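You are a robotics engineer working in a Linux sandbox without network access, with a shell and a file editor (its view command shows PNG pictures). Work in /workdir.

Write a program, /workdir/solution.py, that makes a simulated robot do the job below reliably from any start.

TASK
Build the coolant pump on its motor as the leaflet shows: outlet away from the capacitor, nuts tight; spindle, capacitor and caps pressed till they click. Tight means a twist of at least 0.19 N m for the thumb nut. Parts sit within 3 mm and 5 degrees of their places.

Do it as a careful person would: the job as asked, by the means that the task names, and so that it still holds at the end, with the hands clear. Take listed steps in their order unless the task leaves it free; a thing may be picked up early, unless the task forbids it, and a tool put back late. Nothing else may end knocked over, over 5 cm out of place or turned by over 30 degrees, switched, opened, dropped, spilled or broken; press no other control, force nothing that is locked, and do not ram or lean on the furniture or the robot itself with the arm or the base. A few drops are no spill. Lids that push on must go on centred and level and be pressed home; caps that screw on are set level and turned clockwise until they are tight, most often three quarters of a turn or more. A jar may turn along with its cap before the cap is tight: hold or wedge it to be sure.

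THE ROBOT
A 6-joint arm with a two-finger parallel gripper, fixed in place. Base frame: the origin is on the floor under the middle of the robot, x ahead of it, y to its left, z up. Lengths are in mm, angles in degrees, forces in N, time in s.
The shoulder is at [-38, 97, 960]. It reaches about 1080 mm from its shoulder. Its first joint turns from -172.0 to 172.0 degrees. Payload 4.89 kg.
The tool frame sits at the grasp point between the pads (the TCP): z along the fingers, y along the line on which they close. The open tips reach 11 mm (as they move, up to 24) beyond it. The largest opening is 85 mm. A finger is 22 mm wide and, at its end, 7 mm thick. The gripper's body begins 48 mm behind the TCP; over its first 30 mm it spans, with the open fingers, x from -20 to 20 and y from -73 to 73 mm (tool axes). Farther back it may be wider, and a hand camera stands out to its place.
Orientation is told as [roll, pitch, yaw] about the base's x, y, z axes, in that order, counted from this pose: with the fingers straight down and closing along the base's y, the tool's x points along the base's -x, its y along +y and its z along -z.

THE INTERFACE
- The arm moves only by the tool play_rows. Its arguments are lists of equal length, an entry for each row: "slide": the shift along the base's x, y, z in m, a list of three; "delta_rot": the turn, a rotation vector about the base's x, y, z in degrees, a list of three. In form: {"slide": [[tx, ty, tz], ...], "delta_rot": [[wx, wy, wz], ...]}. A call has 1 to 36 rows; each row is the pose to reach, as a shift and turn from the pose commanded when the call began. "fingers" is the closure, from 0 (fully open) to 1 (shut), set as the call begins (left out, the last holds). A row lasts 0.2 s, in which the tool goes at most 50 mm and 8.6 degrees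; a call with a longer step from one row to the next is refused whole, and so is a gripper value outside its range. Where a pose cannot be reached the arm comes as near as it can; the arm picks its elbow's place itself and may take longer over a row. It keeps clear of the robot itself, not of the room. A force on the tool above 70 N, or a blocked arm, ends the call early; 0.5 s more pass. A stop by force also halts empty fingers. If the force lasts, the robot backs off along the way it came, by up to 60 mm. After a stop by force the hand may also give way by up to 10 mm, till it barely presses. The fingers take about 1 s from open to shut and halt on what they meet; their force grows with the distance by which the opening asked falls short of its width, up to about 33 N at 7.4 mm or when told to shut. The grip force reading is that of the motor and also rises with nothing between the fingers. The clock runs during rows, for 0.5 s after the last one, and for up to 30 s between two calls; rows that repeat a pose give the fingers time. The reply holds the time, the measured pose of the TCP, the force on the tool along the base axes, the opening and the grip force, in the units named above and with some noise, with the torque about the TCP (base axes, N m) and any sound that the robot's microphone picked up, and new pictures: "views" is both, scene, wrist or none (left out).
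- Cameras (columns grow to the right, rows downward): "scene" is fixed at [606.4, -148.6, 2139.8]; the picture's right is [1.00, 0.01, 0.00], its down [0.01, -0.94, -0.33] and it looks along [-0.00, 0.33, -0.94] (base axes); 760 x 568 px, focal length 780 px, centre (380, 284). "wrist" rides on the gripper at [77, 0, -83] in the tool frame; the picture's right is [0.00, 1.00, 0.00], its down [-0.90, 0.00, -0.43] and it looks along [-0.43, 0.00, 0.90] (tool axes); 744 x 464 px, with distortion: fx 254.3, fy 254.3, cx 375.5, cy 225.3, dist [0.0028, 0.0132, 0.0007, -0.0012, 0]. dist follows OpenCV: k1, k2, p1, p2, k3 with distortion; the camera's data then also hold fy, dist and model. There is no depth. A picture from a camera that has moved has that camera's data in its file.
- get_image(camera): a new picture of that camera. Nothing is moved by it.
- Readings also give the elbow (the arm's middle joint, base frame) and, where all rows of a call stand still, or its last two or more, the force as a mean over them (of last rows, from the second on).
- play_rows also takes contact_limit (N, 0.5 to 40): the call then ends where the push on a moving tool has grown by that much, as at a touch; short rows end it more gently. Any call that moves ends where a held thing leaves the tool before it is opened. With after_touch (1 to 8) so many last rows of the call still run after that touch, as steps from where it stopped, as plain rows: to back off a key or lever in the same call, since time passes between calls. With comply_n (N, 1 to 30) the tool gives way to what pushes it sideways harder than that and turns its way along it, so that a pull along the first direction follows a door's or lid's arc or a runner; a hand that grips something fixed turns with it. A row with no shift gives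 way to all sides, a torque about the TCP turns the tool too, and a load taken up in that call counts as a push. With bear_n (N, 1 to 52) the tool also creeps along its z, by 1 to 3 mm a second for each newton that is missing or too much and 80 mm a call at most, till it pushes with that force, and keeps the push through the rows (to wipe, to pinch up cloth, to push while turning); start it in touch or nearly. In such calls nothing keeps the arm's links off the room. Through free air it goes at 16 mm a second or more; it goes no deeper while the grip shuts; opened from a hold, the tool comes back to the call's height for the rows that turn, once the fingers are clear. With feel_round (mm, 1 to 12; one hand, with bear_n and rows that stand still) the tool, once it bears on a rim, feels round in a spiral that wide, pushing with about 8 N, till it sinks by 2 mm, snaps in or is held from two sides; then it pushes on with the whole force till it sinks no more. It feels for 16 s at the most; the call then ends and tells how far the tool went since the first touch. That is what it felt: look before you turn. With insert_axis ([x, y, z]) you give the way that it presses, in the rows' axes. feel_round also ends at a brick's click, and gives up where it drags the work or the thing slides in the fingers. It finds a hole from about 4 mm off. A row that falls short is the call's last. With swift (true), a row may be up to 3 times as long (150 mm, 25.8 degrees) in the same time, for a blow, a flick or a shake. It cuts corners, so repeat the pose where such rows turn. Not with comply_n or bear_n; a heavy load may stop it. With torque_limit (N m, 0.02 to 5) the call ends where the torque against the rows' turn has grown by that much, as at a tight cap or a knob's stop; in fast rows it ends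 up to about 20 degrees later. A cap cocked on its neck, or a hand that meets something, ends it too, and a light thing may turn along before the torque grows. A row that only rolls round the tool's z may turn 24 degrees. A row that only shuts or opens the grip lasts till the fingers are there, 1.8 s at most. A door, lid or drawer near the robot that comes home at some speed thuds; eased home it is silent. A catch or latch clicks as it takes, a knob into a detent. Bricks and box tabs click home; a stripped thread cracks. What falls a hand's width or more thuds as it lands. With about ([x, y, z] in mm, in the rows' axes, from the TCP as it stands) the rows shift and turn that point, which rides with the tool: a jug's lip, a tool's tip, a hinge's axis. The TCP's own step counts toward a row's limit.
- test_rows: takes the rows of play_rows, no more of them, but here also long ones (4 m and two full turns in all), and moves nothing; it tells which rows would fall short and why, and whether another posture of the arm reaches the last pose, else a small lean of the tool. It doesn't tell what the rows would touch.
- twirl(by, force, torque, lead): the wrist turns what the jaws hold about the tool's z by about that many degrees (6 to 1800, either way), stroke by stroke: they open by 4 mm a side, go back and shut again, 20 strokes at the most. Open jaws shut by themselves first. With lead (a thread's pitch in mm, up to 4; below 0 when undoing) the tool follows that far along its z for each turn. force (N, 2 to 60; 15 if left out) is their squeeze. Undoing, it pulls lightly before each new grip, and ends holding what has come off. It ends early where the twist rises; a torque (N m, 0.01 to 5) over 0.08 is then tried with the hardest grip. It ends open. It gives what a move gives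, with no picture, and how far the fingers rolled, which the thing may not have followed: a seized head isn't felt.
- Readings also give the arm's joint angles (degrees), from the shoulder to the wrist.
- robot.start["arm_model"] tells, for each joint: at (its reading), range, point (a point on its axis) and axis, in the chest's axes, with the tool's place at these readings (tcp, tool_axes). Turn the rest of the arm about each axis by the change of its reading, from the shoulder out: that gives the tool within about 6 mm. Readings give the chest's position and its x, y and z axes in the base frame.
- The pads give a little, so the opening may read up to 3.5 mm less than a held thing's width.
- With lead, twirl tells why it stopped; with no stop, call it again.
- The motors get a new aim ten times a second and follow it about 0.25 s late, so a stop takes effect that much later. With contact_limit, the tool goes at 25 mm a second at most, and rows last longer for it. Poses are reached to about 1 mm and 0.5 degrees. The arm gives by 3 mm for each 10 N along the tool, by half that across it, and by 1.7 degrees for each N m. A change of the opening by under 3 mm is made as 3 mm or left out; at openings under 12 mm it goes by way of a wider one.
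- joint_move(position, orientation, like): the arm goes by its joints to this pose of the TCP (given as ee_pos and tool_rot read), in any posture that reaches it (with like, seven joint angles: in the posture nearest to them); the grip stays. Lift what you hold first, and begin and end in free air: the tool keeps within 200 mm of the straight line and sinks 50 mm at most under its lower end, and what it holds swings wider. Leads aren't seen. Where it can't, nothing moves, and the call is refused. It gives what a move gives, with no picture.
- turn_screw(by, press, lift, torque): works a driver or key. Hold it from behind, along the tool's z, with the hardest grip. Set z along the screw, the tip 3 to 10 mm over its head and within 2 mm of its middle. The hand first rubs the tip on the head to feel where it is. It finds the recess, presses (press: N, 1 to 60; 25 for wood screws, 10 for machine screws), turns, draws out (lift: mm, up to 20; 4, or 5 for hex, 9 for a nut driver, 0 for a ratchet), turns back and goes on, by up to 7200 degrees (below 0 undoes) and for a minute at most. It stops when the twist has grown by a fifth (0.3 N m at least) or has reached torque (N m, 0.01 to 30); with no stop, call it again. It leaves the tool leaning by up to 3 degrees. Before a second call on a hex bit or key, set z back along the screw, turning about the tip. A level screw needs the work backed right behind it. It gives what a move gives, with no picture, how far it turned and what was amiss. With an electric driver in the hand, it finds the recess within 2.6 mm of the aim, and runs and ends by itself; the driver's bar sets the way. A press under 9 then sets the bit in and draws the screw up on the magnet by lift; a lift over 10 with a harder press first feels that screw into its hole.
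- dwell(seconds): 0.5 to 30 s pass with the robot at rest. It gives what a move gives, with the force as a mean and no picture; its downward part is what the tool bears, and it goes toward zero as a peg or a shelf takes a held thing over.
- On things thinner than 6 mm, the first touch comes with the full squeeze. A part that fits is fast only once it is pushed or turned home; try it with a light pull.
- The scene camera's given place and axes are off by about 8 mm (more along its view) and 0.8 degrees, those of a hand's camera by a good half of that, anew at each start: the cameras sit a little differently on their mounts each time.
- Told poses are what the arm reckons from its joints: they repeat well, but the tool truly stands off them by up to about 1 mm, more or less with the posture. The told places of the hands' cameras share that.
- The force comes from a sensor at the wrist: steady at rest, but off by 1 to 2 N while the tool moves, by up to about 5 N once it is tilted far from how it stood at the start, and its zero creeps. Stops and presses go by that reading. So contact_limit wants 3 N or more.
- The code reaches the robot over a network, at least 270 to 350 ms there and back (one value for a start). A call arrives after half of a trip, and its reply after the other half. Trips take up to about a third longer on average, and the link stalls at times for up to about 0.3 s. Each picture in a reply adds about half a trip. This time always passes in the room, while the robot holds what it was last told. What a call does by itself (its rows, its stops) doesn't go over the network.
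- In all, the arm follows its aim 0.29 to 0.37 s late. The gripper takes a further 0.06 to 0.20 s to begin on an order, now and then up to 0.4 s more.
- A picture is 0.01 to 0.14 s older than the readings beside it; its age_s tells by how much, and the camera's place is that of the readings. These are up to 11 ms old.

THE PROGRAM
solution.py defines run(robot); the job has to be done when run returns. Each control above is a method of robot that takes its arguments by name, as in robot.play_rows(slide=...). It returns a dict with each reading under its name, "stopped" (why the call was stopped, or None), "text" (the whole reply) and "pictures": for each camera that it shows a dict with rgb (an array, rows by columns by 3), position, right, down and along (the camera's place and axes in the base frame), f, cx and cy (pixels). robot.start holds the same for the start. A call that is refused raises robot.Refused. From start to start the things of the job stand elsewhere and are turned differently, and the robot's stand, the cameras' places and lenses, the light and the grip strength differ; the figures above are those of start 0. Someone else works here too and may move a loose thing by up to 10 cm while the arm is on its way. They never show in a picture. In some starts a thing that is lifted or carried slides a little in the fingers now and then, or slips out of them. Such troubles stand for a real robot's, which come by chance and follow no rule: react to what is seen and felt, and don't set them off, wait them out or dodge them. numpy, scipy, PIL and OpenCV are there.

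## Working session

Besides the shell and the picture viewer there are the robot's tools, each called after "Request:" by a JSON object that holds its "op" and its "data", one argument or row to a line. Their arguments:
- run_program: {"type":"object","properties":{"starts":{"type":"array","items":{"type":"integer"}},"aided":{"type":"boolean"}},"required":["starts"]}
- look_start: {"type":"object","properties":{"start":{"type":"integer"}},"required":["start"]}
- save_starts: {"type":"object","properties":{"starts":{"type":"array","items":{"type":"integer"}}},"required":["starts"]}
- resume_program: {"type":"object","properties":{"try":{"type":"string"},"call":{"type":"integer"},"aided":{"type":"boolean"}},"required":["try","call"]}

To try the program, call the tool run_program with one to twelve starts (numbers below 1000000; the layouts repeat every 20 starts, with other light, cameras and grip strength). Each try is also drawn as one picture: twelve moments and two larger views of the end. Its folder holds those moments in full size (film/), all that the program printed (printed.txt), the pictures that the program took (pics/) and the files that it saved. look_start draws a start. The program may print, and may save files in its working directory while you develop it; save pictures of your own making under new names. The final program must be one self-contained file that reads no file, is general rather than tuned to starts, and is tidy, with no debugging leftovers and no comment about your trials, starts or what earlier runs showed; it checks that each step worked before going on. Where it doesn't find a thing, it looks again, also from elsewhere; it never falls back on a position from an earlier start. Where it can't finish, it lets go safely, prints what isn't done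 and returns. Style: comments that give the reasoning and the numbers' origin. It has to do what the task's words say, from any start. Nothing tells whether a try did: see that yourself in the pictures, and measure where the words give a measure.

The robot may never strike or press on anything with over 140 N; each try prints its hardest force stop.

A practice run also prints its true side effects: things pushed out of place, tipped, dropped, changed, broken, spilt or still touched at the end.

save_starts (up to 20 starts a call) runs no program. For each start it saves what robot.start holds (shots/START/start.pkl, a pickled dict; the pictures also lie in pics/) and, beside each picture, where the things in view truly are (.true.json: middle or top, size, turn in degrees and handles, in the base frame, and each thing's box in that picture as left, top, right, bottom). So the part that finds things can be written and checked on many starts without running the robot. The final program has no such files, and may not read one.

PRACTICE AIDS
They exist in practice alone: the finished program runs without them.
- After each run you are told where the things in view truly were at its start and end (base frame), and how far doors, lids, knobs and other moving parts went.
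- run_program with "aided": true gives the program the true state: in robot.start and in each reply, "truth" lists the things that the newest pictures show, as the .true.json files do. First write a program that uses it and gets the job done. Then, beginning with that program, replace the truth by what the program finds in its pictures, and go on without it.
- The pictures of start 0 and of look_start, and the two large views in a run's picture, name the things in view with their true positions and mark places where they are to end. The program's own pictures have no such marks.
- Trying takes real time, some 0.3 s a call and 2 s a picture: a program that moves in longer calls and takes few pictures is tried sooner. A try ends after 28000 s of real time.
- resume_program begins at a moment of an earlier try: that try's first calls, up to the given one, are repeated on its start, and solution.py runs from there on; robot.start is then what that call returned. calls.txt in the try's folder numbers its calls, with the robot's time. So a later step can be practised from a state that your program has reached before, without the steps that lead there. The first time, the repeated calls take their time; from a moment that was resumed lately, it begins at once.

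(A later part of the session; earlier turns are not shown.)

```bash
cd /workdir && cat src/e_bench.py
```

```text
# ---------------------------------------------------------------------------
# What stands where on the bench
# ---------------------------------------------------------------------------

SURVEY_HEIGHT = BENCH + 310     # of the TCP; the leaflet, the tallest thing, is 265 mm high
# Directions about 20 degrees apart in which a loose part's axis may point; refine does the rest.
AXES = [np.sin(np.radians(tilt)) * level(azimuth) + np.cos(np.radians(tilt)) * Z
        for tilt, count in ((0, 1), (180, 1), (90, 24), (28, 9), (53, 14), (73, 16), (107, 16), (127, 14), (152, 9))
        for azimuth in np.arange(count) * 360 / count]


def resting(shape, T, place):
    """The pose with T's orientation whose middle is over that place and whose lowest point is at its height."""
    T = pose(T[:3, :3], 0)
    return moved(T, place - np.r_[apply(T, shape.middle)[:2], apply(T, shape.hull)[:, 2].min()])


def turned(shape, T, change):
    """The pose after a turn about the part's middle, given in its own frame."""
    return T @ shift(*shape.middle) @ change @ shift(*-shape.middle)


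def nearest_views(views, place, others, count):
    """The views that see that place from nearest by."""
    probe = place + grid((-8, 8), (-8, 8), (0,))
    good = [view for view in views if view.shows(probe).all() and angle(view.eye - place, Z) < 65
            and not any(other.hides(probe, view.eye).all() for other in others)]
    return sorted(good, key=lambda view: norm(view.eye - place))[:count]


def own_colour(shape, T, views, others):
    """The share of the shape in the pictures that has its colour. The casing's outlet, which alone tells how it is
    turned, has to have that colour by itself too."""
    shares = [1.0]
    for solids in [shape.solids] + [OUTLET] * (shape is CASING):
        points, seen = shape.core[0], []
        points = apply(T, points[distance_to(solids, np.eye(4), points) < -0.3])
        points = points[::1 + len(points) // 300]
        for view in views:
            hidden = [other.hides(points, view.eye) for other in others]
            u, v = view.project(points[~np.any(hidden + [~view.shows(points)], 0)]).round().astype(int).T
            seen.extend(view.colours[v, u])
        shares += [float(np.mean(np.isin(seen, shape.colours)))] if seen else []
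    return min(shares)


def suspects(colour, area, thickness):
    """The parts that a patch of that colour, area and half width can be. The casing covers 6500 square mm,
    the can 2600, the impeller and the capacitor 1400 each, a cap 600, a nut 500 and the spindle 350."""
    if thickness > 55 or (area > 4500 and colour != DARK):
        return []
    if colour == RED:
        return [WASHER, SEAL]
    if colour == YELLOW:
        return [NUT, CAP] * bool(thickness < 21) + [CAN] * bool(area > 800)
    if area > 3000 and colour == DARK:
        return [CASING]
    return [IMPELLER, CAPACITOR] * bool(area > 300) + [SPINDLE] * bool(thickness < 7)


class Bench:
    def __init__(self):
        self.outline = None         # of the mat
        self.pump = self.kit = self.leaflet = None
        self.boards, self.parts = [], []
        self.wanted = []            # the shapes of the parts that are not yet on the pump

    @property
    def large(self):
        return [thing for thing in (self.pump, self.leaflet) if thing] + self.boards

    def others(self, *but):
        return [thing for thing in self.large + self.parts if thing not in but]

    def inside(self, xy):
        """How far the point lies inside the edge of the mat; as long as that is not seen, it may be anywhere."""
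        return 0.0 if self.outline is None else cv2.pointPolygonTest(self.outline, (float(xy[0]), float(xy[1])), True)

    def on_plan(self, plan):
        """The cells of the plan that lie on the mat."""
        return filled((plan.count,) * 2, (self.outline[:, 0] - plan.corner) / plan.cell)

    def heights(self, place, reach):
        """The heights at which the lowest point of a part may be that is within reach of that place: from the mat
        up to the top of whatever it may lie on or lean against there."""
        tops = [0.0]
        for thing in self.boards + [self.pump]:
            x, y, _ = apply(inverse(thing.pose), place)
            tops += [top for solid in thing.shape.solids for top in [solid.corners()[:, 2].max()]
                     if solid.distance(np.array([[x, y, top]]))[0] < reach]
        heights = BENCH + np.arange(0, max(tops) + 3, BOARD / 3)
        return heights[np.argsort(np.abs(heights - place[2]))[:1]] if place[2] - reach > heights[-1] else \
            heights[(heights > place[2] - reach) & (heights < place[2] + reach / 2)]

    def support(self, shape, T, others):
        """The gap between a part and what it may rest on (below 0 if it is inside something), and whether anything
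        props it up more than 6 mm over its lowest point. Other parts may be 3 mm off where they were seen."""
        P, depth = apply(T, shape.core[0]), shape.core[1]
        gaps = P[:, 2] - BENCH + depth
        for other in others:
            if (other.sure or other in self.large) and other.distance([apply(T, shape.middle)])[0] < shape.radius + 3:
                found = distance_to(other.shape.solids, other.pose, P) + depth
                gaps = np.minimum(gaps, found if other in self.large else np.minimum(found + 3, found.clip(0)))
        return gaps.min(), bool(np.any((gaps < 2.5) & (P[:, 2] + depth > P[:, 2].min() + 6)))

    # -- the large things --

    def find_mat(self, views):
        plan = Plan((0, 0), 1500, 8)
        weights = [plan.weight(view, view.free(), BENCH) for view in views]
        mat = sum(w * plan.lay(view, view.colours == MAT, BENCH) for view, w in zip(views, weights))
        labels, _ = ndimage.label(grown(grown(mat > 0.5 * sum(weights) + 1e-3, -1), 2))
        sizes = np.bincount(labels.ravel(), minlength=2)[1:]
        if sizes.max() * plan.cell ** 2 > 100 ** 2:
            cells = np.isin(labels, 1 + np.nonzero(sizes > 0.15 * sizes.max())[0])
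            self.outline = cv2.convexHull(plan.xy[grown(cells, -1)].astype(np.float32))

    def whole(self):
        """Centre and half width of a square that holds the mat."""
        low, high = self.outline.min(0)[0], self.outline.max(0)[0]
        return (low + high) / 2, float((high - low).max() / 2)

    def find_large(self, shape, views, centre, half, others, yaws=range(0, 360, 4), reach=6):
        """The best fit of a large thing in that square, as (share, pose)."""
        found = sweep(shape, views, [view.free(others) for view in views], centre, half, yaws)
        tried, fits = [], []
        for _, T in found:
            if len(tried) < 5 and all(angle(T[:3, 0], A[:3, 0]) > 30 or norm(T[:3, 3] - A[:3, 3]) > 40 for A in tried):
                tried.append(T)
                near = sorted(views, key=lambda view: norm(view.eye - T[:3, 3]))[:5]
                T = refine(shape, T, near, (6, 6, 0, 0, 0, 3), (reach, 0.7 * reach, 3, 2, 1.5), others=others)
                fits.append((*match(shape, T, near, others), T))
        share, _, T = max(fits, key=lambda fit: fit[0] * (fit[1] > -np.inf))
        return share, T

    def find_pump(self, views, calibrate):
        """Look for it all over the mat. With calibrate, a first fit of the camera's mount is made on it."""
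        known = self.pump or Thing(MOTOR, shift(z=BENCH))
        _, T = self.find_large(known.shape, views, *self.whole(), [])
        T[2, 3] = known.pose[2, 3]
        near = sorted(views, key=lambda view: norm(view.eye - T[:3, 3]))[:5]
        for _ in range(2 * calibrate):
            T = refine(known.shape, T, near, (8, 8, 0, 0, 0, 3), (8, 6, 4, 3, 2, 1.5, 1.5), calibrate=True)
        if match(known.shape, T, near)[0] < 0.25:
            raise Trouble("the motor is not seen")
        self.pump = Thing(known.shape, T, 1.0)

    def follow_pump(self, views, least=0.33):
        """Refine where the pump stands. Someone may have moved it by 100 mm, so it is sought that far."""
        pump, others = self.pump, self.others(self.pump)
        T = refine(pump.shape, pump.pose, views, (4, 4, 0, 0, 0, 2), (5, 4, 3, 2, 1.5, 1.5), others=others)
        share, _ = match(pump.shape, T, views, others)
        if share < least:
            share, T = self.find_large(pump.shape, views, T[:3, 3], 130, [], heading(T[:3, 0]) + span(60, 3))
            T[2, 3] = pump.pose[2, 3]
        if share < least:
            raise Trouble("the pump is not where it was")
        pump.pose, pump.share = T, share

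    def find_boards(self, views):
        self.boards, self.kit = [], None
        for shape in (KIT_BOARD, BARE_BOARD):
            share, T = self.find_large(shape, views, *self.whole(), self.large)
            if share > 0.3:
                self.boards.append(Thing(shape, T, 1.0))
                self.kit = self.boards[-1] if shape is KIT_BOARD else self.kit

    def find_leaflet(self, views, base):
        """Its foot is the one long straight border of the mat that is left, away from the bench's own edges."""
        self.leaflet = None
        centre, half = self.whole()
        plan = Plan(centre, half, 16)
        inner = plan.xy[grown(self.on_plan(plan), -3)]
        inner = np.c_[inner, np.full(len(inner), BENCH)]
        masks = []
        for view in views:
            ahead = inner[apply(inverse(view.camera), inner)[:, 2] > 50]
            masks.append(filled(view.lens.frame.shape, view.project(ahead)) & view.free(self.large))
        facing = heading(centre - base[:2]) - 90
        _, T = sweep(LEAFLET, views, masks, centre, half, facing + span(60, 1.5))[0]
        self.leaflet = Thing(LEAFLET, refine(LEAFLET, T, views, (0, 4, 0, 0, 0, 1), frame=T[:3, :3]), 4.0)

    # -- the loose parts --

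    def fit(self, shape, T, views, others):
        """Refine a part's pose; gives it as a thing that knows how well it fits. Wrong colours count against
        it, and so does floating over, or sinking into, its support by more than 2 mm."""
        T = refine(shape, T, views, (4, 4, 4, 10, 10, 10), others=others)
        if RED in shape.colours and lean(T) > 90:        # the washers and the seal are the same both ways up
            T = turned(shape, T, turn(180 * X))
        # A small part's lean hardly shows. With no prop it lies as it does on a plane: on one of its ends, or the
        # spindle on its collar and its top. That pose is taken unless it fits clearly worse.
        gap, propped = self.support(shape, T, others)
        rest = min([0, 180] + [93] * (shape is SPINDLE), key=lambda rest: abs(rest - lean(T)))
        if abs(rest - lean(T)) < 20:
            flat = turned(shape, T, turn(unit(np.cross(Z, T[:3, 2])) @ T[:3, :3] * (rest - lean(T))))
            flat = refine(shape, flat, views, (2, 2, 2, 0, 0, 2), (2, 1.5, 1.5), others=others)
            flat_gap, _ = self.support(shape, flat, others)
            if rest % 180 and abs(flat_gap) < 2.5:      # a lying rod's height hardly shows either
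                flat = refine(shape, moved(flat, -flat_gap * Z), views, (2, 2, 0, 0, 0, 2), (2, 1.5), others=others)
            loss = match(shape, T, views, others)[0] - match(shape, flat, views, others)[0]
            if loss < (0.04 if propped else 0.12):
                T, gap = flat, flat_gap
        thing = Thing(shape, T, 1.0 if views[0].eye[2] < SURVEY_HEIGHT else 3.0)
        thing.share, thing.evidence = match(shape, T, views, others)
        due = 0.6 if shape is CAPACITOR else 0.85       # its bright sides mirror the mat
        wrong = due - own_colour(shape, T, views, others)
        thing.evidence -= shape.radius * len(views) * (6 * max(wrong, 0) + max(abs(gap) - 1 - thing.doubt, 0))
        return thing

    def identify(self, shapes, place, views, others, half=14, toppled=False):
        """Which of the shapes lies at that place, and how? None if none of them fits. The casing is broad and
        heavy, and is taken to stand on its foot unless toppled is given."""
        views = nearest_views(views, place, others, 3)
        if not views or not shapes:
            return None
        others = [other for other in others if any(other.may_hide(place, 90, view.eye) for view in views)]
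        step, found = norm(views[0].eye - place) / 170, []          # about a pixel and a half
        for shape in shapes:
            axes = AXES if shape.is_round or toppled else [Z]
            spins = [0] if shape.is_round else range(0, 360, 20 if toppled else 8)
            turns = [along(axis, 0) @ turn(spin * Z) for axis in axes for spin in spins]
            wide = span(max(half, shape.height / 2 * shape.is_round), 1.5 * step)
            heights, coarse = self.heights(place, shape.radius + half), []
            for slab in np.array_split(heights, np.ceil(len(heights) / 4)):
                poses = [resting(shape, T, np.r_[place[:2], slab.mean()]) for T in turns]
                coarse += search(shape, poses, grid(wide, wide, slab - slab.mean()), views[:2])
            coarse.sort(key=lambda entry: -entry[0])
            poses = list(itertools.islice((T for _, T in coarse if abs(self.support(shape, T, others)[0]) < 7), 8))
            # Edges draw a pose in from about 3 degrees off, so the turns are made finer twice.
            for degrees, reach in ((7, 2), (2.5, 1)):
                changes = grid(*[(-degrees, 0, degrees)] * 2, (0,) if shape.is_round else (-degrees, 0, degrees))
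                shifts = grid(*[span(reach * step, step)] * 2, span(reach * step, reach * step))
                best = [search(shape, [turned(shape, T, turn(w)) for w in changes], shifts, views, others)[0]
                        for T in poses]
                poses = [T for _, T in sorted(best, key=lambda entry: -entry[0])[:4]]
            fits = [self.fit(shape, T, views, others) for T in poses]
            # The best fit is refined further, together with the poses that look most like it.
            alike = [0 * X, 180 * X] if shape.is_round else [quarter * Z for quarter in (0, 90, 180, 270)]
            for _ in range(2 if fits else 0):
                T = max(fits, key=lambda thing: thing.evidence).pose
                fits += [self.fit(shape, turned(shape, T, turn(w)), views, others) for w in alike]
            found += [thing for thing in fits if thing.evidence > 0]
        return max(found, key=lambda thing: thing.evidence, default=None)

    def find_all(self, views, missing=None):
        """Find the loose parts anew. The small ones hardly show from afar, so all but a missing kind are taken to be
        in their places on the parts board until a close look says otherwise."""
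        self.parts = [Thing(shape, self.kit.pose @ shift(*place), 2.0, stock=True)
                      for shape, place in STOCK if self.kit and shape in self.wanted and shape is not missing]
        self.find_parts(views, *self.whole())

    def confirm_stock(self, part, views):
        """Is the part in its place? It stands upright at a known height there, so only x and y are sought."""
        shape, others = part.shape, self.others(part)
        _, T = search(shape, [part.pose], grid(span(6, 0.7), span(6, 0.7), (0,)), views, others)[0]
        part.pose, part.doubt = refine(shape, T, views, (1, 1, 0, 0, 0, 0), (2, 1.5, 1.5), others=others), 1.0
        part.share, part.evidence = match(shape, part.pose, views, others)
        return part.share > 0.25 and own_colour(shape, part.pose, views, ()) > 0.4

    def unexplained(self, views, plan):
        """For each cell, whether most views show something on it that is not known, and the votes for its colour."""
        votes, total = np.zeros((5, plan.count, plan.count)), 1e-3
        raised = np.zeros((plan.count, plan.count), bool)
        cells = np.c_[plan.xy.reshape(-1, 2), np.full(plan.count ** 2, BENCH + 5)]
        for board in self.boards:
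            raised |= (distance_to(board.shape.solids[:1], board.pose, cells) < 0).reshape(raised.shape)
        for view in views:
            free = view.free([thing for thing in self.others() if thing not in self.boards])
            colours = view.colours.copy()
            for board in self.boards:
                free &= ~grown(view.outline(board.shape.solids[1:], board.pose), 3)
                # On a grey board, a grey part shows only by its edges.
                face = view.outline([Box(board.shape.solids[0].low + BOARD * Z, board.shape.solids[0].high)], board.pose)
                edgy = grown(grown((view.edge_maps.max(0) > 130) & grown(face, -5), 4), -5)
                colours[grown(view.outline(board.shape.solids[:1], board.pose), 3) & (colours == GREY) & ~edgy] = MAT
            for z, cells in ((BENCH + 2, ~raised), (BENCH + BOARD + 2, raised)):
                weight = plan.weight(view, free, z) * cells
                total = total + weight
                votes += [weight * plan.lay(view, colours == k, z) for k in range(5)]
        return votes[1:].sum(0) > 0.7 * total, votes

    def find_parts(self, views, centre, half):
        """Add whatever else lies in that square. What fits no part is kept as something to stay clear of."""
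        plan = Plan(centre, half, 2.0)
        marked, votes = self.unexplained(views, plan)
        marked &= grown(self.on_plan(plan), -4)

        def explain(thing, margin):
            xy = plan.xy[marked]
            heights = np.arange(5, 60, 10) if thing in self.parts else (5,)
            marked[marked] = np.min([thing.distance(np.c_[xy, np.full(len(xy), BENCH + z)]) for z in heights], 0) > margin

        for thing in self.others(*self.boards):
            explain(thing, 4)
        for _ in range(40):
            labels, _ = ndimage.label(marked, np.ones((3, 3)))
            sizes = np.bincount(labels.ravel(), minlength=2)[1:] * plan.cell ** 2
            if sizes.max() < 70:
                break
            blob = labels == 1 + sizes.argmax()
            depth = ndimage.distance_transform_edt(blob) * plan.cell
            colour = 1 + int(votes[1:, blob & (depth >= 0.5 * depth.max())].sum(1).argmax())
            around = np.linalg.norm(plan.xy - plan.xy[np.unravel_index(depth.argmax(), depth.shape)], axis=2)
            patch = blob & (around < max(3 * depth.max(), 20 if colour == YELLOW else 62))
            shapes = [shape for shape in suspects(colour, patch.sum() * plan.cell ** 2, depth.max())
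                      if self.wanted.count(shape) > sum(part.shape is shape for part in self.parts if part.stock)]
            middle = plan.xy[patch & (around < 30) if CASING in shapes else patch].mean(0)
            thing = self.identify(shapes, np.r_[middle, BENCH + 15], views, self.others())
            if thing:
                self.parts.append(thing)
                explain(thing, 3 + thing.shape.height / 5)      # the taller a thing, the more its patch is smeared
                marked &= around > 5
            else:
                if depth.max() > 7:
                    (x, y), radius = cv2.minEnclosingCircle(plan.xy[patch].astype(np.float32))
                    shape = Shape("something", [Ring(radius, 0, min(2 * radius, 65))], [colour])
                    self.parts.append(Thing(shape, shift(x, y, BENCH)))
                marked &= ~patch

    def comb(self, shape, views, centre, half, count):
        """Colour misses a grey part on a grey board, one that mirrors the mat, and whatever lies on the pump. So
        this tries one shape at the places in that square where the pictures show the most edges of its colour that
        the large things do not account for. Gives the fits, the best first."""
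        plan, tall = Plan(centre, half, 5.0), [self.pump, self.leaflet]
        sure = [part for part in self.parts if part.sure]
        mat = plan.xy[grown(self.on_plan(plan), -2)]
        high = apply(self.pump.pose, grid(span(130, 5), span(90, 5), np.arange(70, 200, 10)))
        places = np.vstack([np.c_[mat, np.full(len(mat), BENCH + z)] for z in (8, 28, 50)] + [high])
        gap = self.pump.distance(places)
        places = places[(gap > -3) & ((places[:, 2] < BENCH + 60) | (gap < shape.radius))]
        busy, total = np.zeros((2, len(places)))
        for view in views:
            edges = (view.edge_maps.max(0) > 130) & view.free([self.leaflet] + sure)
            edges &= grown(np.isin(view.colours, shape.colours), 1)
            for thing in self.boards + [self.pump]:
                for outline in (view.outline([solid], thing.pose) for solid in thing.shape.solids):
                    edges &= ~grown(outline, 2) | grown(outline, -3)
            steep = unit(view.eye - places)[:, 2]
            seen = np.nonzero((steep > 0.5) & view.shows(places))[0]
            seen = seen[~np.any([thing.hides(places[seen], view.eye) for thing in tall], 0)]
            u, v = view.project(places[seen]).astype(int).T
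            blurred = cv2.GaussianBlur(edges * 1.0, (0, 0), 1800 / (view.eye[2] - BENCH))
            busy[seen] += steep[seen] ** 3 * np.sqrt(blurred[v, u].clip(0))
            total[seen] += steep[seen] ** 3
        busy, fits = busy / (total + 0.3), []
        for _ in range(count):
            place = places[busy.argmax()]
            if busy.max() > 0.1:
                fits += filter(None, [self.identify([shape], place, views, self.large + sure, 18)])
            busy[np.linalg.norm((places - place) / (28, 28, 45), axis=1) < 1] = 0
        leads = []
        for thing in sorted(fits, key=lambda thing: -thing.evidence):
            near = [part for part in self.parts + leads if norm(part.middle - thing.middle) < shape.radius]
            if all(part.shape is not shape for part in near):
                leads.append(thing)
        return leads
```

```bash
cd /workdir && cat src/f_arm.py src/g_scout.py
```

```text
# ---------------------------------------------------------------------------
# The arm
# ---------------------------------------------------------------------------

DOWN = np.diag([-1.0, 1.0, -1.0, 1.0])      # the tool's axes at roll, pitch and yaw 0
OPEN = 85.0
STIFFNESS = 2.6     # N for each mm that the arm gives along the tool


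class Trouble(Exception):
    """A step did not work; it may be tried again."""


class NoWay(Trouble):
    """A move was not begun, as it would leave the arm's reach or meet something."""


def pointing_down(yaw, place=(0, 0, 0)):
    return shift(*place) @ turn(yaw * Z) @ DOWN


def lean_and_yaw(T):
    """Splits the tool's orientation into a lean (a level rotation vector) after a yaw."""
    swing = unit(np.cross(-Z, T[:3, 2])) * angle(-Z, T[:3, 2])
    return swing, heading(-(turn(-swing) @ T)[:3, 0])


class Kinematics:
    """The arm's joints, to tell beforehand what it reaches and where its links will be."""

    def __init__(self, start):
        model = start["arm_model"]
        chest = pose(np.array(start["chest axes"]).T, start["chest position"])
        self.real = [i for i, axis in enumerate(model["axis"]) if norm(axis) > 0.5]
        self.points = apply(chest, model["point"])[self.real]
        self.axes = unit(np.array(model["axis"])[self.real] @ chest[:3, :3].T)
        self.zero = np.array(model["at"], float)[self.real]
        self.tool = chest @ pose(np.array(model["tool_axes"]).T, model["tcp"])
        # With the upper arm leaning back by over 17 degrees, or the elbow bent by over 157, the arm meets the robot's
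        # body. The model is good to 6 mm, which a nearly straight elbow turns into 14 degrees.
        self.limits = np.array(model["range"], float)[self.real] + (6, -6)
        self.limits[1, 0], self.limits[2] = -14.5, (15.0, 154.0)

    def forward(self, q):
        T, points, axes = np.eye(4), [], []
        for point, axis, change in zip(self.points, self.axes, q - self.zero):
            points.append(T[:3, :3] @ point + T[:3, 3])
            axes.append(T[:3, :3] @ axis)
            step = turn(axis * change)
            step[:3, 3] = point - step[:3, :3] @ point
            T = T @ step
        return T @ self.tool, np.array(points), np.array(axes)

    def excess(self, q):
        """How far the joints are out of their ranges."""
        return float(np.max(np.maximum(np.maximum(self.limits[:, 0] - q, q - self.limits[:, 1]), 0)))

    def solve(self, T, q=None, leeway=0.0):
        """Joint angles for the pose, near q or else in the arm's working posture; None if one of them is out of
        its range by more than the leeway."""
        free = q is None
        if free:
            first = self.zero[0] + wrap(heading(T[:3, 3] - self.points[0]) - heading(self.tool[:3, 3] - self.points[0]))
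            q = np.array([first, 30.0, 80.0, 110.0, 90.0, wrap(first - lean_and_yaw(T)[1])])
        for _ in range(25):
            now, points, axes = self.forward(q)
            error = np.r_[T[:3, 3] - now[:3, 3], 300 * cv2.Rodrigues(T[:3, :3] @ now[:3, :3].T)[0].ravel()]
            if norm(error) < 0.3:
                q = np.r_[q[:5], wrap(q[5]) if free else q[5]]
                return q if self.excess(q) <= leeway else None
            J = np.c_[np.cross(axes, now[:3, 3] - points), 300 * axes].T
            step = np.degrees(np.linalg.solve(J.T @ J + 25 * np.eye(6), J.T @ error))
            q = q + step * min(1.0, 25 / np.abs(step).max())
        return None

    def links(self, q):
        """Centres and radii of balls that hold the forearm, the three wrist joints and the gripper's base."""
        T, points, _ = self.forward(q)
        base, wrist = apply(T, [(0, 0, -112), (0, 0, -242)])
        chain = [(base, wrist, 42, 1.2), (wrist, points[4], 50, 1.25), (points[4], points[3], 50, 1.2),
                 (points[3], points[2], 52, 0.8)]
        balls = [(a + k * (b - a), radius) for a, b, radius, beyond in chain for k in np.linspace(0, beyond, 8)]
        return np.array([c for c, _ in balls]), np.array([r for _, r in balls], float)


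class Arm:
    """Plays rows. They count from the pose that was last commanded, so that pose is kept here as aim."""

    def __init__(self, robot):
        self.robot, self.reply = robot, robot.start
        self.kinematics = Kinematics(robot.start)
        self.aim = self.pose
        self.clicked = False        # set when a click is heard

    @property
    def pose(self):
        rotation = Rotation.from_euler("xyz", self.reply["tool_rot"], degrees=True).as_matrix()
        return pose(rotation, self.reply["ee_pos"]) @ DOWN

    @property
    def width(self):
        return float(self.reply["gripper_width"])

    @property
    def force(self):
        return np.array(self.reply.get("mean force", self.reply["wrist_force"]), float)

    @property
    def joints(self):
        return np.array(self.reply["joint angles"], float)[self.kinematics.real]

    def reaches(self, T):
        return self.kinematics.solve(T) is not None

    def outward(self, place):
        """The level way from the first joint's axis to that place."""
        return (place - self.kinematics.points[0]) * (1, 1, 0)

    def within_reach(self, T):
        """The pose, brought towards the middle of the arm's reach (600 mm out) by as much as it takes."""
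        out = self.outward(T[:3, 3])
        way = unit(out) * np.sign(600 - norm(out))
        return next((P for P in (moved(T, d * way) for d in range(0, 200, 10)) if self.reaches(P)), T)

    def call(self, control, **arguments):
        """Any control; the aim is then taken to be where the tool is. Gives the reason of a stop, or ""."""
        try:
            self.reply = getattr(self.robot, control)(**arguments)
        except self.robot.Refused as refusal:
            raise Trouble(f"a move was refused: {refusal}") from None
        self.aim = self.pose
        heard = [line for line in self.reply["text"].splitlines() if line.startswith("heard")]
        self.clicked |= any("snap" in line or "click" in line for line in heard)
        if "left the tool" in (self.reply["stopped"] or ""):
            raise Trouble("the part slipped out of the fingers")
        return self.reply["stopped"] or ""

    def play(self, poses, **options):
        """One call of rows. True if a touch ended it."""
        start = self.aim
        stop = self.call("play_rows", slide=[((T - start)[:3, 3] / 1000).tolist() for T in poses],
                         delta_rot=[turn_between(start, T).tolist() for T in poses], **options)
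        if "as much as was asked" in stop:
            # The commanded pose stays on the rows' line, at the point that the tool got to.
            line = [blend(A, B, k) for A, B in zip([start] + poses, poses) for k in np.linspace(0, 1, 30)]
            self.aim = min(line, key=lambda T: norm((T - self.pose)[:3, 3]) + norm(turn_between(T, self.pose)))
            return True
        if stop or "out of reach" in self.reply["text"]:
            raise Trouble("the arm did not get there: " + (stop or "out of reach"))
        self.aim = poses[-1]
        return False

    def follow(self, poses, last=None, **options):
        """Any number of rows, ending at rest, with the further options last for the last call. True at a touch."""
        # A row may go 50 mm and 8.6 degrees.
        poses = [T for A, B in zip([self.aim] + poses + poses[-1:], poses + poses[-1:] * 2) for T in steps_between(A, B, 49, 8.5)]
        while poses:
            # A call has 36 rows at most, and a rotation vector tells no more than half a turn.
            turned = np.cumsum([norm(turn_between(A, B)) for A, B in zip([self.aim] + poses, poses[:36])])
            count = int(np.sum(turned < 170))
            rows, poses = poses[:count], poses[count:]
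            if self.play(rows, **options, **({} if poses else last or {})):
                return True
        return False

    def slide(self, T, step=10.0, **options):
        """Go straight to the pose in rows of so many mm."""
        return self.follow(steps_between(self.aim, T, step, 4.0), **options)

    def settle(self, T):
        """Go to a pose close by, in free air. The arm keeps within 0.6 mm of its aim; beyond that the aim as
        reckoned here has drifted, and is set right."""
        for _ in range(2):
            self.slide(T, 3.0)
            if norm((self.pose - T)[:3, 3]) < 0.8 and norm(turn_between(self.pose, T)) < 0.4:
                return
            self.aim = blend(self.aim, self.pose, 0.8)
        self.slide(T, 3.0)

    def set_fingers(self, width, **options):
        self.play([self.aim] * 3, fingers=float(np.clip(1 - width / OPEN, 0, 1)), **options)

    def route(self, corners):
        """Eased rows from corner to corner, as a list of legs of (pose, joints); None if it leaves the reach.
        The tool turns the way round that keeps the last joint in its range."""
        q, legs, leeway = self.joints, [], self.kinematics.excess(self.joints) + 3
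        for A, B in zip(corners, corners[1:]):
            goal = self.kinematics.solve(B)
            if goal is None:
                return None
            (lean_a, yaw_a), (lean_b, yaw_b) = lean_and_yaw(A), lean_and_yaw(B)
            about = (goal[0] - goal[5]) - (q[0] - q[5])
            spin, way = about + wrap(yaw_b - yaw_a - about), (B - A)[:3, 3]
            # Easing makes the longest row 1.57 times the mean one.
            nearest = min(norm(self.outward(A[:3, 3])), norm(self.outward(B[:3, 3])), 480)
            count = int(np.ceil(max(norm(way) / 27, (abs(spin) + norm(lean_b - lean_a)) / 5.2, 2)))
            legs.append([])
            for k in (1 - np.cos(np.pi * np.arange(1, count + 1) / count)) / 2:
                out = self.outward(A[:3, 3] + k * way)
                place = A[:3, 3] + k * way + unit(out) * max(nearest - norm(out), 0)       # round the robot's body
                T = moved(turn(lean_a + k * (lean_b - lean_a)) @ pointing_down(yaw_a + k * spin), place)
                q = self.kinematics.solve(T, q, leeway)
                if q is None:
                    return None
                legs[-1].append((T, q))
        return legs


# ---------------------------------------------------------------------------
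# Moving about over the bench and looking at it
# ---------------------------------------------------------------------------

COMFORT = 12.0                  # a gap beyond which more room is of no use


def gaps(points, room, things):
    """How near the points come to the bench and to each solid of the things, less the room that they need."""
    found = [(points[:, 2] - room).min() - BENCH]
    for thing in things:
        near = np.linalg.norm(points - thing.middle, axis=1) - room < thing.shape.radius + 2 * COMFORT
        if near.any():
            local = apply(inverse(thing.pose), points[near])
            found += [(solid.distance(local) - room[near]).min() - thing.doubt for solid in thing.shape.solids]
    return np.array(found)


def crowding(found):
    return float(np.sum(np.maximum(1 - found / COMFORT, 0) ** 2))


def way_out(T):
    """The steepest way up that runs along the pads."""
    return unit(Z - T[2, 1] * T[:3, 1])


class Scout:
    """Moves the hand in free air, and keeps the picture of the bench up to date."""

    def __init__(self, robot):
        self.arm, self.bench = Arm(robot), Bench()
        self.lens = Lens(robot.start["pictures"]["wrist"])
        self.base = self.arm.kinematics.points[0] * (1, 1, 0)
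        self.held = None            # the part in the hand; its pose is in the tool frame
        self.calibrated = False

    def facing(self, place):
        """The yaw at which the last joint is in the middle of its range, and the camera on the robot's side."""
        return heading(place - self.base)

    def body(self, T, width, joints=None, loaded=True):
        """Points on the hand at pose T, on the links behind it and on what it holds, and the room that each needs."""
        points, room = hand_points(round(width))
        pieces = [(apply(T, points), room)]
        if joints is not None:
            pieces.append(self.arm.kinematics.links(joints))
        if self.held and loaded:
            pieces.append((apply(T @ self.held.pose, self.held.shape.hull), np.zeros(len(self.held.shape.hull))))
        return np.vstack([p for p, _ in pieces]), np.concatenate([room for _, room in pieces])

    def clearance(self, T, width, things, loaded=True):
        """The gaps round the arm with the tool at T; one far below 0 if it does not reach there."""
        joints = self.arm.kinematics.solve(T)
        return np.array([-1e3]) if joints is None else gaps(*self.body(T, width, joints, loaded), things)

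    @property
    def ceiling(self):
        """The level above which nothing is met that someone could have moved into the way."""
        return BENCH + self.bench.pump.shape.height + 20 if self.bench.leaflet else SURVEY_HEIGHT - 30

    def lowest(self, T):
        return self.body(T, self.arm.width)[0][:, 2].min()

    def goto(self, T, **last):
        """Go to a pose in free air: straight if it is near, else up, over everything and down.
        Under the ceiling the hand goes slowly and stops at a touch."""
        arm, start, things = self.arm, self.arm.aim, self.bench.others()
        over = max(self.ceiling + P[2, 3] - self.lowest(P) for P in (start, T))
        ways = [[start, T]] if norm((T - start)[:2, 3]) < 130 and norm(turn_between(start, T)) < 20 else []
        ways += [[start, *(arm.within_reach(moved(P, max(over + more - P[2, 3], 0) * Z)) for P in (start, T)), T]
                 for more in (2, 50, 100)]
        for corners in ways:
            legs = arm.route([A for A, B in zip(corners, corners[1:]) if norm(A - B) > 0.01] + [T])
            if legs is not None:
                # The first leg leads away from whatever the hand is at, and only has to come no nearer to it.
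                least = [min(gaps(*self.body(start, arm.width, arm.joints), things).min() - 1, 2)] + [2] * 2
                if all(gaps(*self.body(P, arm.width, q), things).min() > gap
                       for leg, gap in zip(legs, least) for P, q in leg):
                    break
        else:
            raise NoWay("there is no clear way for the arm")
        fast, slow = [], []
        for P in (P for leg in legs for P, _ in leg):
            before = fast[-1] if fast else start
            rising = not slow and (P - before)[2, 3] > norm((P - before)[:2, 3]) - 1e-6 and P[2, 3] < over
            (fast if not slow and (rising or self.lowest(P) > self.ceiling - 15) else slow).append(P)
        if fast or not slow:
            arm.follow(fast or [T], last=None if slow else last)
        if slow and arm.follow(slow, last=last, contact_limit=8):
            raise Trouble("the hand touched something on its way")

    def retreat(self):
        """Draw the hand out of whatever it is at, and up to the ceiling."""
        arm = self.arm
        for way, most in ((way_out(arm.aim), 45), (Z, np.inf)):
            rise = min(self.ceiling - self.lowest(arm.aim), most)
            if rise > 1 and arm.slide(arm.within_reach(moved(arm.aim, rise * way)), 5.0, contact_limit=15):
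                raise Trouble("the hand touched something on its way up")

    def view(self):
        """The picture that came with the last reply."""
        view = View(self.arm.reply, self.lens)
        if self.held:
            view.held = Thing(self.held.shape, view.tool @ self.held.pose)
        return view

    def look(self, T):
        self.goto(T, views="wrist")
        return self.view()

    def looks(self, poses):
        """Pictures from those of the poses to which there is a way."""
        views = []
        for T in poses:
            with contextlib.suppress(NoWay):
                views.append(self.look(T))
        return views

    def tour(self, radii=(480, 720), apart=22, height=SURVEY_HEIGHT):
        """Pictures from stations so many degrees apart on arcs about the robot, wherever the mat is under them."""
        first = self.facing(self.arm.aim[:3, 3])
        stations = [pointing_down(a, self.base + radius * level(a) + height * Z)
                    for a in first + span(110, apart) for radius in radii]
        stations, views = [T for T in stations if self.arm.reaches(T)], []
        margin = 50 if self.held else -50       # a part is not carried out over the floor
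        while useful := [k for k, T in enumerate(stations) if self.bench.inside(T[:3, 3]) > margin]:
            views += self.looks([stations.pop(min(useful, key=lambda k: norm(stations[k] - self.arm.aim)))])
            if views and not self.bench.leaflet:        # the first tour also has to find the mat
                if self.bench.outline is None:
                    self.lens.balance(views[-1:])
                self.bench.find_mat(views)
        if self.bench.outline is None or len(views) < 3:
            raise Trouble("the bench is not seen")
        return views

    def calibrate(self):
        """Fit the camera's mount together with the motor's pose, from six sides of it."""
        pump, mount = self.bench.pump, self.lens.mount
        for _ in range(3):
            over = apply(pump.pose, (FLANGE + 105) * Z)
            self.bench.follow_pump([self.look(pointing_down(self.facing(over), over + 40 * Z))], least=0.2)
            over = apply(pump.pose, (FLANGE + 105) * Z)
            poses = [shift(*over) @ turn((self.facing(over) + yaw) * Z) @ turn(tilt * Y) @ DOWN
                     for yaw, tilt in ((-95, 0), (-35, -25), (10, 25), (55, -25), (115, 0), (10, 0))]
            views = self.looks(T for T in poses if self.clearance(T, OPEN, self.bench.large).min() > COMFORT)
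            T = refine(pump.shape, pump.pose, views, (8, 8, 2, 0, 0, 3), (12, 10, 8, 6, 4, 3, 2, 1.5, 1.5),
                       calibrate=True)
            # Each picture has to agree, or the motor was moved between two of them.
            if len(views) > 3 and min(match(pump.shape, T, [view])[0] for view in views) > 0.4:
                pump.pose, self.calibrated = T, True
                return
            self.lens.mount = mount
        raise Trouble("the camera could not be calibrated on the motor")

    def survey(self):
        """Find everything anew. Gives the pictures."""
        bench, views = self.bench, self.tour()
        bench.boards, bench.parts = [], []
        bench.find_pump(views, not self.calibrated)
        bench.find_boards(views)
        bench.find_leaflet(views, self.base)
        if not self.calibrated:
            self.calibrate()
            bench.find_mat(views)
            bench.find_boards(views)
            bench.find_leaflet(views, self.base)
        bench.find_all(views)
        return views

    def close_views(self, thing, ends=False):
        """Three pictures of a thing from as near as there is room for: two from the sides, one from above it.
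        With ends, the first two look at the ends of a lying thing, from 45 degrees."""
        things, top = self.bench.others(), np.r_[thing.middle[:2], apply(thing.pose, thing.shape.hull)[:, 2].max()]
        probe, aside, choices = apply(thing.pose, thing.shape.hull[::7]), 135 if ends else 55, []
        for height, yaw in itertools.product(np.array((35, 70, 120, 180)) + thing.shape.radius, span(150, 30)):
            over = pointing_down(self.facing(top) + yaw, top)
            cost = height / 60 + abs(yaw) / 200 + 5 * ends * abs(over[:3, 0] @ thing.pose[:3, 2])
            if cost < min((c for c, _ in choices), default=np.inf):
                poses = []
                for offset in ((-35, -aside, -height), (-35, aside, -height), (0, 0, -height)):
                    wish = over @ shift(*offset)
                    poses.append(self.arm.within_reach(wish))
                    eye = (poses[-1] @ self.lens.mount)[:3, 3]
                    hidden = np.any([other.hides(probe, eye) for other in things if other is not thing], 0)
                    gap = self.clearance(poses[-1], self.arm.width, things).min()
                    cost += norm(wish - poses[-1]) / 60 + 3 * np.mean(hidden) + 100 * (gap < COMFORT)
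                choices.append((cost, poses))
        return self.looks(min(choices, key=lambda choice: choice[0])[1])
```

```bash
cd /workdir && cat src/h_handler.py
```

```text
# ---------------------------------------------------------------------------
# Finding a part, picking it up and setting it down
# ---------------------------------------------------------------------------

# How far the tool may tilt about the line on which it closes before the hand meets the bench: with the camera
# underneath, and with the camera on top. Between the two, a part can be turned by a right angle in one move.
TILTS = (-41.0, 59.0)
TIGHT = -1.2        # the least gap round a grip; a known thing's doubt of 1 mm may be used up, as the hand feels its way
TIP_PLACES = grid(span(9, 0.5), (0,), np.arange(-12, 2, 0.5))


def opening(shape):
    """A part's place is known to about 1.5 mm; this leaves 3.7 mm on either side."""
    return shape.grip + 7.4


def tilt_of(T):
    return float(np.degrees(np.arctan2(T[2, 0], -T[2, 2])))


def straight_grip(part):
    """The tool's pose in the part's frame, coming along its axis. Only on a post can the tips go under its foot."""
    shape = part.shape
    tips = shape.tips if part.stock else max(shape.tips, 0.7)
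    return shift(0, shape.offset, tips + fingertip(shape.grip)) @ DOWN


def slanted_grip(shape, band, slant, rests):
    """The same for a tool that leans against the part's axis, and how deep the band then lies in the pads. The
    pads' corners stay 1.2 mm over the part's lowest point in each of the orientations in which it is to rest."""
    frame = shift(0, shape.offset, np.mean(band)) @ turn(slant * Y)
    tips = TIP_PLACES
    line = apply(turn(-slant * Y), np.outer(np.linspace(*band, 7) - np.mean(band), Z)) - tips[:, None]
    depth = np.minimum(11 - np.abs(line[..., 0]), line[..., 2]).clip(-1, 5).mean(1)
    corners = tips[:, None] + grid((-11, 11), np.array((-1, 1)) * (opening(shape) / 2 + 7), (0,))
    for R in rests:
        depth[apply(R @ frame, corners)[..., 2].min(1) < apply(R, shape.hull)[:, 2].min() + 1.2] = -np.inf
    return frame @ shift(*tips[depth.argmax()]) @ shift(z=fingertip(shape.grip)) @ DOWN, depth.max()


class Handler(Scout):
    def __init__(self, robot):
        super().__init__(robot)
        self.grasp = None       # the held part's pose in the tool frame when the fingers closed
        self.grasp_tilt = 0.0   # the tool's tilt then; at that tilt the part can rest again
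        self.missed = []        # tool poses at which a grip has failed

    def inspect(self, part):
        """Look closely at a part, and put what is there in its stead. Gives that, or None."""
        bench, views = self.bench, self.close_views(part)
        if part.stock and bench.confirm_stock(part, views):
            return part
        # Whatever else was taken to be right there may be a second guess at the same thing.
        bench.parts = [other for other in bench.parts if other is not part and (
            other.stock or norm((other.middle - part.middle)[:2]) > 0.8 * part.shape.radius)]
        alike = [shape for shape in dict.fromkeys(bench.wanted) if part.shape.colour in LOOKS[shape.colour]]
        found = bench.identify(alike, part.middle, views, bench.others())
        if found and found.shape is CAP and abs(lean(found.pose) - 90) < 40:     # from above, its ends look alike
            bench.parts.append(found)
            ends = self.close_views(found, ends=True)
            bench.parts.remove(found)
            found = bench.identify([CAP], found.middle, ends, bench.others(), 6)
        bench.parts += [found] if found else []
        # This also finds neighbours that have come since the survey, and a part that was moved a little way.
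        bench.find_parts(views, part.middle, 70 if found else 130)
        return found

    def leads(self, shape, first):
        """Things that may be a part of that shape, the likeliest first: those that are known, then those that a new
        survey shows, then those that a slower tour from half the height shows."""
        bench, seen = self.bench, []

        def known():
            for _ in range(6):
                parts = [part for part in bench.parts if part.shape is shape and part not in seen]
                if parts:
                    seen.append(min(parts, key=lambda part: (part is not first, part.evidence < 2 * shape.radius,
                                                             norm(part.middle - bench.pump.middle))))
                    yield seen[-1]

        yield from known()
        views = self.survey()
        yield from known()
        yield from bench.comb(shape, views)[:5]
        views = self.tour((420, 570, 720, 860), 14, BENCH + 190)
        bench.stock = [entry for entry in bench.stock if entry[0] is not shape]
        bench.find_all(views)
        yield from known()
        yield from bench.comb(shape, views)[:5]

    def find(self, shape, first=None):
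        """A loose part of that shape, as seen from close by. What lies over 1020 mm out is beyond every grip."""
        for lead in self.leads(shape, first):
            part = self.inspect(lead) if norm(self.arm.outward(lead.middle)) < 1020 else None
            if part and part.shape is shape:
                return part
        raise Trouble(f"no {shape.name} is to be seen")

    def grips(self, part, slants, goals):
        """The grips that leave room, as (cost, grip, tilt), the best first. At that tilt of the tool, the part
        leans by one of the goals; for a goal of None it is not set down."""
        things, found = self.bench.others(part), []
        level_spin = heading(apply(inverse(pose(part.pose[:3, :3], 0)), Z))
        bands = part.shape.bands[:1 if None in goals else None]
        for spin, slant, goal, band in itertools.product(level_spin + np.arange(0, 360, 12), slants, goals, bands):
            spun = turn(spin * Z)
            T = part.pose @ spun @ turn(slant * Y) @ DOWN
            tilts = [tilt_of(T)] + ([] if goal is None else [slant + goal * np.sign(tilt_of(T) - slant + 1e-6)])
            if abs(T[2, 1]) > 0.42 or min(tilts) < TILTS[0] or max(tilts) > TILTS[1]:
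                continue
            if goal is None and slant == 0:
                grip, depth = straight_grip(part), 5.0
            else:
                grip, depth = slanted_grip(part.shape, band, slant,
                                           [part.pose @ spun] + [turn((tilt - slant) * Y) for tilt in tilts[1:]])
            T = part.pose @ spun @ grip
            room = self.clearance(T, opening(part.shape), things) if depth > 0 else np.array([-np.inf])
            if room.min() > TIGHT and self.arm.reaches(moved(T, 50 * way_out(T))):
                cost = (crowding(room) + (5 - depth) / 2 + 4 * abs(T[2, 1]) + (slant / 50) ** 2
                        + sum(max(tilt / most for most in TILTS) ** 4 for tilt in tilts) + (goal or 0) % 90 / 15
                        + 2 * max(0.5 - room.min(), 0) + abs(wrap(lean_and_yaw(T)[1] - self.facing(T[:3, 3]))) / 400
                        + 2 * sum(norm((T - M)[:3, 3]) < 12 and angle(T[:3, 0], M[:3, 0]) < 40 for M in self.missed))
                found.append((cost, spun @ grip, None if goal is None else tilts[1]))
        return sorted(found, key=lambda entry: entry[0])

    def pick(self, part, grip):
        arm, bench, shape = self.arm, self.bench, part.shape
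        T = part.pose @ grip
        up, width = way_out(T), opening(shape)
        self.missed.append(T)
        arm.set_fingers(width)
        view = self.look(moved(T, 45 * up))
        share, evidence = match(shape, part.pose, [view], bench.others(part))
        if evidence > -np.inf and share < 0.45 * part.share:
            raise Trouble(f"the {shape.name} has been moved")
        arm.settle(moved(T, 32 * up))
        # A thin ring that is not on its post is only held if the fingertips stand on whatever it lies on.
        sink = 3.5 if shape.height < 6 and not part.stock else 0.0
        if arm.slide(moved(T, -sink * up), 2.0 if sink else 3.0, contact_limit=4):
            if (arm.pose - T)[:3, 3] @ up > 2.5:
                raise Trouble(f"the fingers met something beside the {shape.name}")
            arm.slide(moved(arm.aim, (fingertip(shape.grip) - fingertip(width) - 0.3) * up))     # closing tips advance
        arm.set_fingers(0)
        if part.stock:
            bench.stock.remove(part.stock)
            part.stock = None
        if not -4.5 < arm.width - shape.grip < 2.5:
            self.let_go(width)
            raise Trouble(f"the fingers did not close on the {shape.name}")
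        # The pads centre the part between them and square it; along them it stays where it lay.
        error = inverse(arm.pose) @ T
        self.grasp = shift(error[0, 3], 0, error[2, 3]) @ turn(turn_between(np.eye(4), error) * Y) @ inverse(grip)
        self.held, self.grasp_tilt = Thing(shape, self.grasp), tilt_of(T)
        bench.parts = [other for other in bench.parts if other is not part]
        arm.slide(moved(arm.aim, 45 * up), 5.0, views="wrist")
        self.check_hold(self.view())
        self.missed.pop()

    @property
    def gripping(self):
        """The pads give, so the opening reads up to 3.5 mm under a part's width."""
        return bool(self.held) and -4.5 < self.arm.width - self.held.shape.grip < 2.5

    def check_hold(self, view):
        """See how the part sits in the fingers. One picture tells that it has slid or turned along the pads, but
        not well enough to fit it so: it then has to be set down and taken again."""
        held, view.held = self.held, None
        shape, axes = held.shape, view.tool[:3, :3]
        if not self.gripping:
            raise Trouble(f"the {shape.name} is not in the fingers")

        def fitted(T, spread):
            T = refine(shape, T, [view], spread, (3, 2, 1.5, 1.5), axes)
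            return match(shape, T, [view])[0], T

        held.share, T = fitted(view.tool @ self.grasp, (0.6, 0.2, 0.3, 0, 0.5, 1))
        pads, down = shift(z=fingertip(shape.grip) - 4), -way_out(view.tool)
        turned = [view.tool @ pads @ turn(a * Y) @ inverse(pads) @ self.grasp for a in span(24, 4)]
        slides = grid(np.arange(-3, 14, 0.6), (-1, 0, 1)) @ [down, np.cross(down, axes[:, 1])]
        share, slid = max((fitted(S, (0.6, 0.2, 0.6, 0, 2, 1)) for _, S in search(shape, turned, slides, [view])[:4]),
                          key=lambda fit: fit[0])
        log('slide', share - held.share)
        # The pads' own edges look like the thin grey spindle's, so it takes more to tell that this has slid.
        firm = share - held.share < (0.35 if shape is SPINDLE else 0.14)
        view.held = Thing(shape, T if firm else slid)
        held.pose = inverse(view.tool) @ view.held.pose
        if not firm:
            self.grasp = held.pose
            raise Trouble(f"the {shape.name} has slid in the fingers")

    def let_go(self, width, **last):
        """Open the fingers to that width and draw them away."""
        arm = self.arm
        arm.set_fingers(width)
        self.held = None
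        arm.slide(moved(arm.aim, 45 * way_out(arm.aim)), 6.0, **last)

    def free_places(self, tilt):
        """Tool poses with that tilt at which the held part rests on a free spot of the mat, the best first."""
        bench, held, things = self.bench, self.held, self.bench.others()
        plan = Plan(*bench.whole(), 15)
        inside = ndimage.distance_transform_edt(np.pad(bench.on_plan(plan), 1))[1:-1, 1:-1] * plan.cell
        spots, inside = plan.xy[inside > 60], inside[inside > 60]
        spots = np.c_[spots, np.full(len(spots), BENCH)]
        room = np.min([thing.distance(spots + 5 * Z) for thing in things], 0) - held.shape.radius
        # 580 mm out, the arm can tilt the tool every way. A part that is dropped near the edge rolls off the bench.
        costs = (np.abs(np.linalg.norm(self.arm.outward(spots), axis=1) - 580) / 120 - np.minimum(room, 70) / 25
                 + np.linalg.norm(spots - self.arm.aim[:3, 3], axis=1) / 250 + np.maximum(170 - inside, 0) / 30
                 + 100 * (room < 12))
        found = []
        while costs.min() < min((cost for cost, _ in found), default=50):
            k = costs.argmin()
            for yaw in range(0, 360, 30):
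                T = turn(yaw * Z) @ turn(tilt * Y) @ DOWN
                T = resting(held.shape, T @ held.pose, spots[k]) @ inverse(held.pose)
                # The fingertips may reach a little under a thin part; then it is they that come to rest.
                room = self.clearance(moved(T, 4 * Z), opening(held.shape), things, loaded=False)
                if room.min() > 0 and self.arm.reaches(moved(T, 70 * Z)):
                    found.append((costs[k] + 2 * crowding(room[1:]), T))
            costs[np.linalg.norm(spots - spots[k], axis=1) < 35] = np.inf
        return [T for _, T in sorted(found, key=lambda entry: entry[0])]

    def set_down(self, tilt):
        """Set the held part on the mat with the tool at that tilt. Gives it as a thing."""
        arm, bench, shape = self.arm, self.bench, self.held.shape
        for _ in range(4):
            T = next(iter(self.free_places(tilt)), None)
            if T is None:
                break
            spot = np.r_[apply(T @ self.held.pose, shape.middle)[:2], BENCH]
            # Until the spot has proved free and within reach it counts as taken, so that a new try goes elsewhere.
            taken = Thing(Shape("something", [Ring(shape.radius, 0, 40)]), shift(*spot))
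            bench.parts.append(taken)
            view = self.look(moved(T, 70 * Z))
            ground = grid(*[span(shape.radius + 8, 2)] * 2, (0,))
            ground = spot + ground[np.linalg.norm(ground, axis=1) < shape.radius + 8]
            u, v = view.project(ground[view.shows(ground)]).round().astype(int).T
            if np.sum((view.colours[v, u] != MAT) & view.free()[v, u]) > 25:
                continue
            if arm.slide(moved(T, 20 * Z), 5.0, contact_limit=5):
                raise Trouble(f"the {shape.name} met something on its way down")
            if not arm.slide(moved(T, -14 * Z), 1.5, contact_limit=3):
                raise Trouble(f"the {shape.name} did not come to rest on the mat")
            part = Thing(shape, resting(shape, arm.pose @ self.held.pose, spot), 3.0)
            arm.slide(moved(arm.aim, 0.5 * Z))
            self.let_go(opening(shape))
            bench.parts[bench.parts.index(taken)] = part
            return part
        raise Trouble(f"there is no room to set the {shape.name} down")
```

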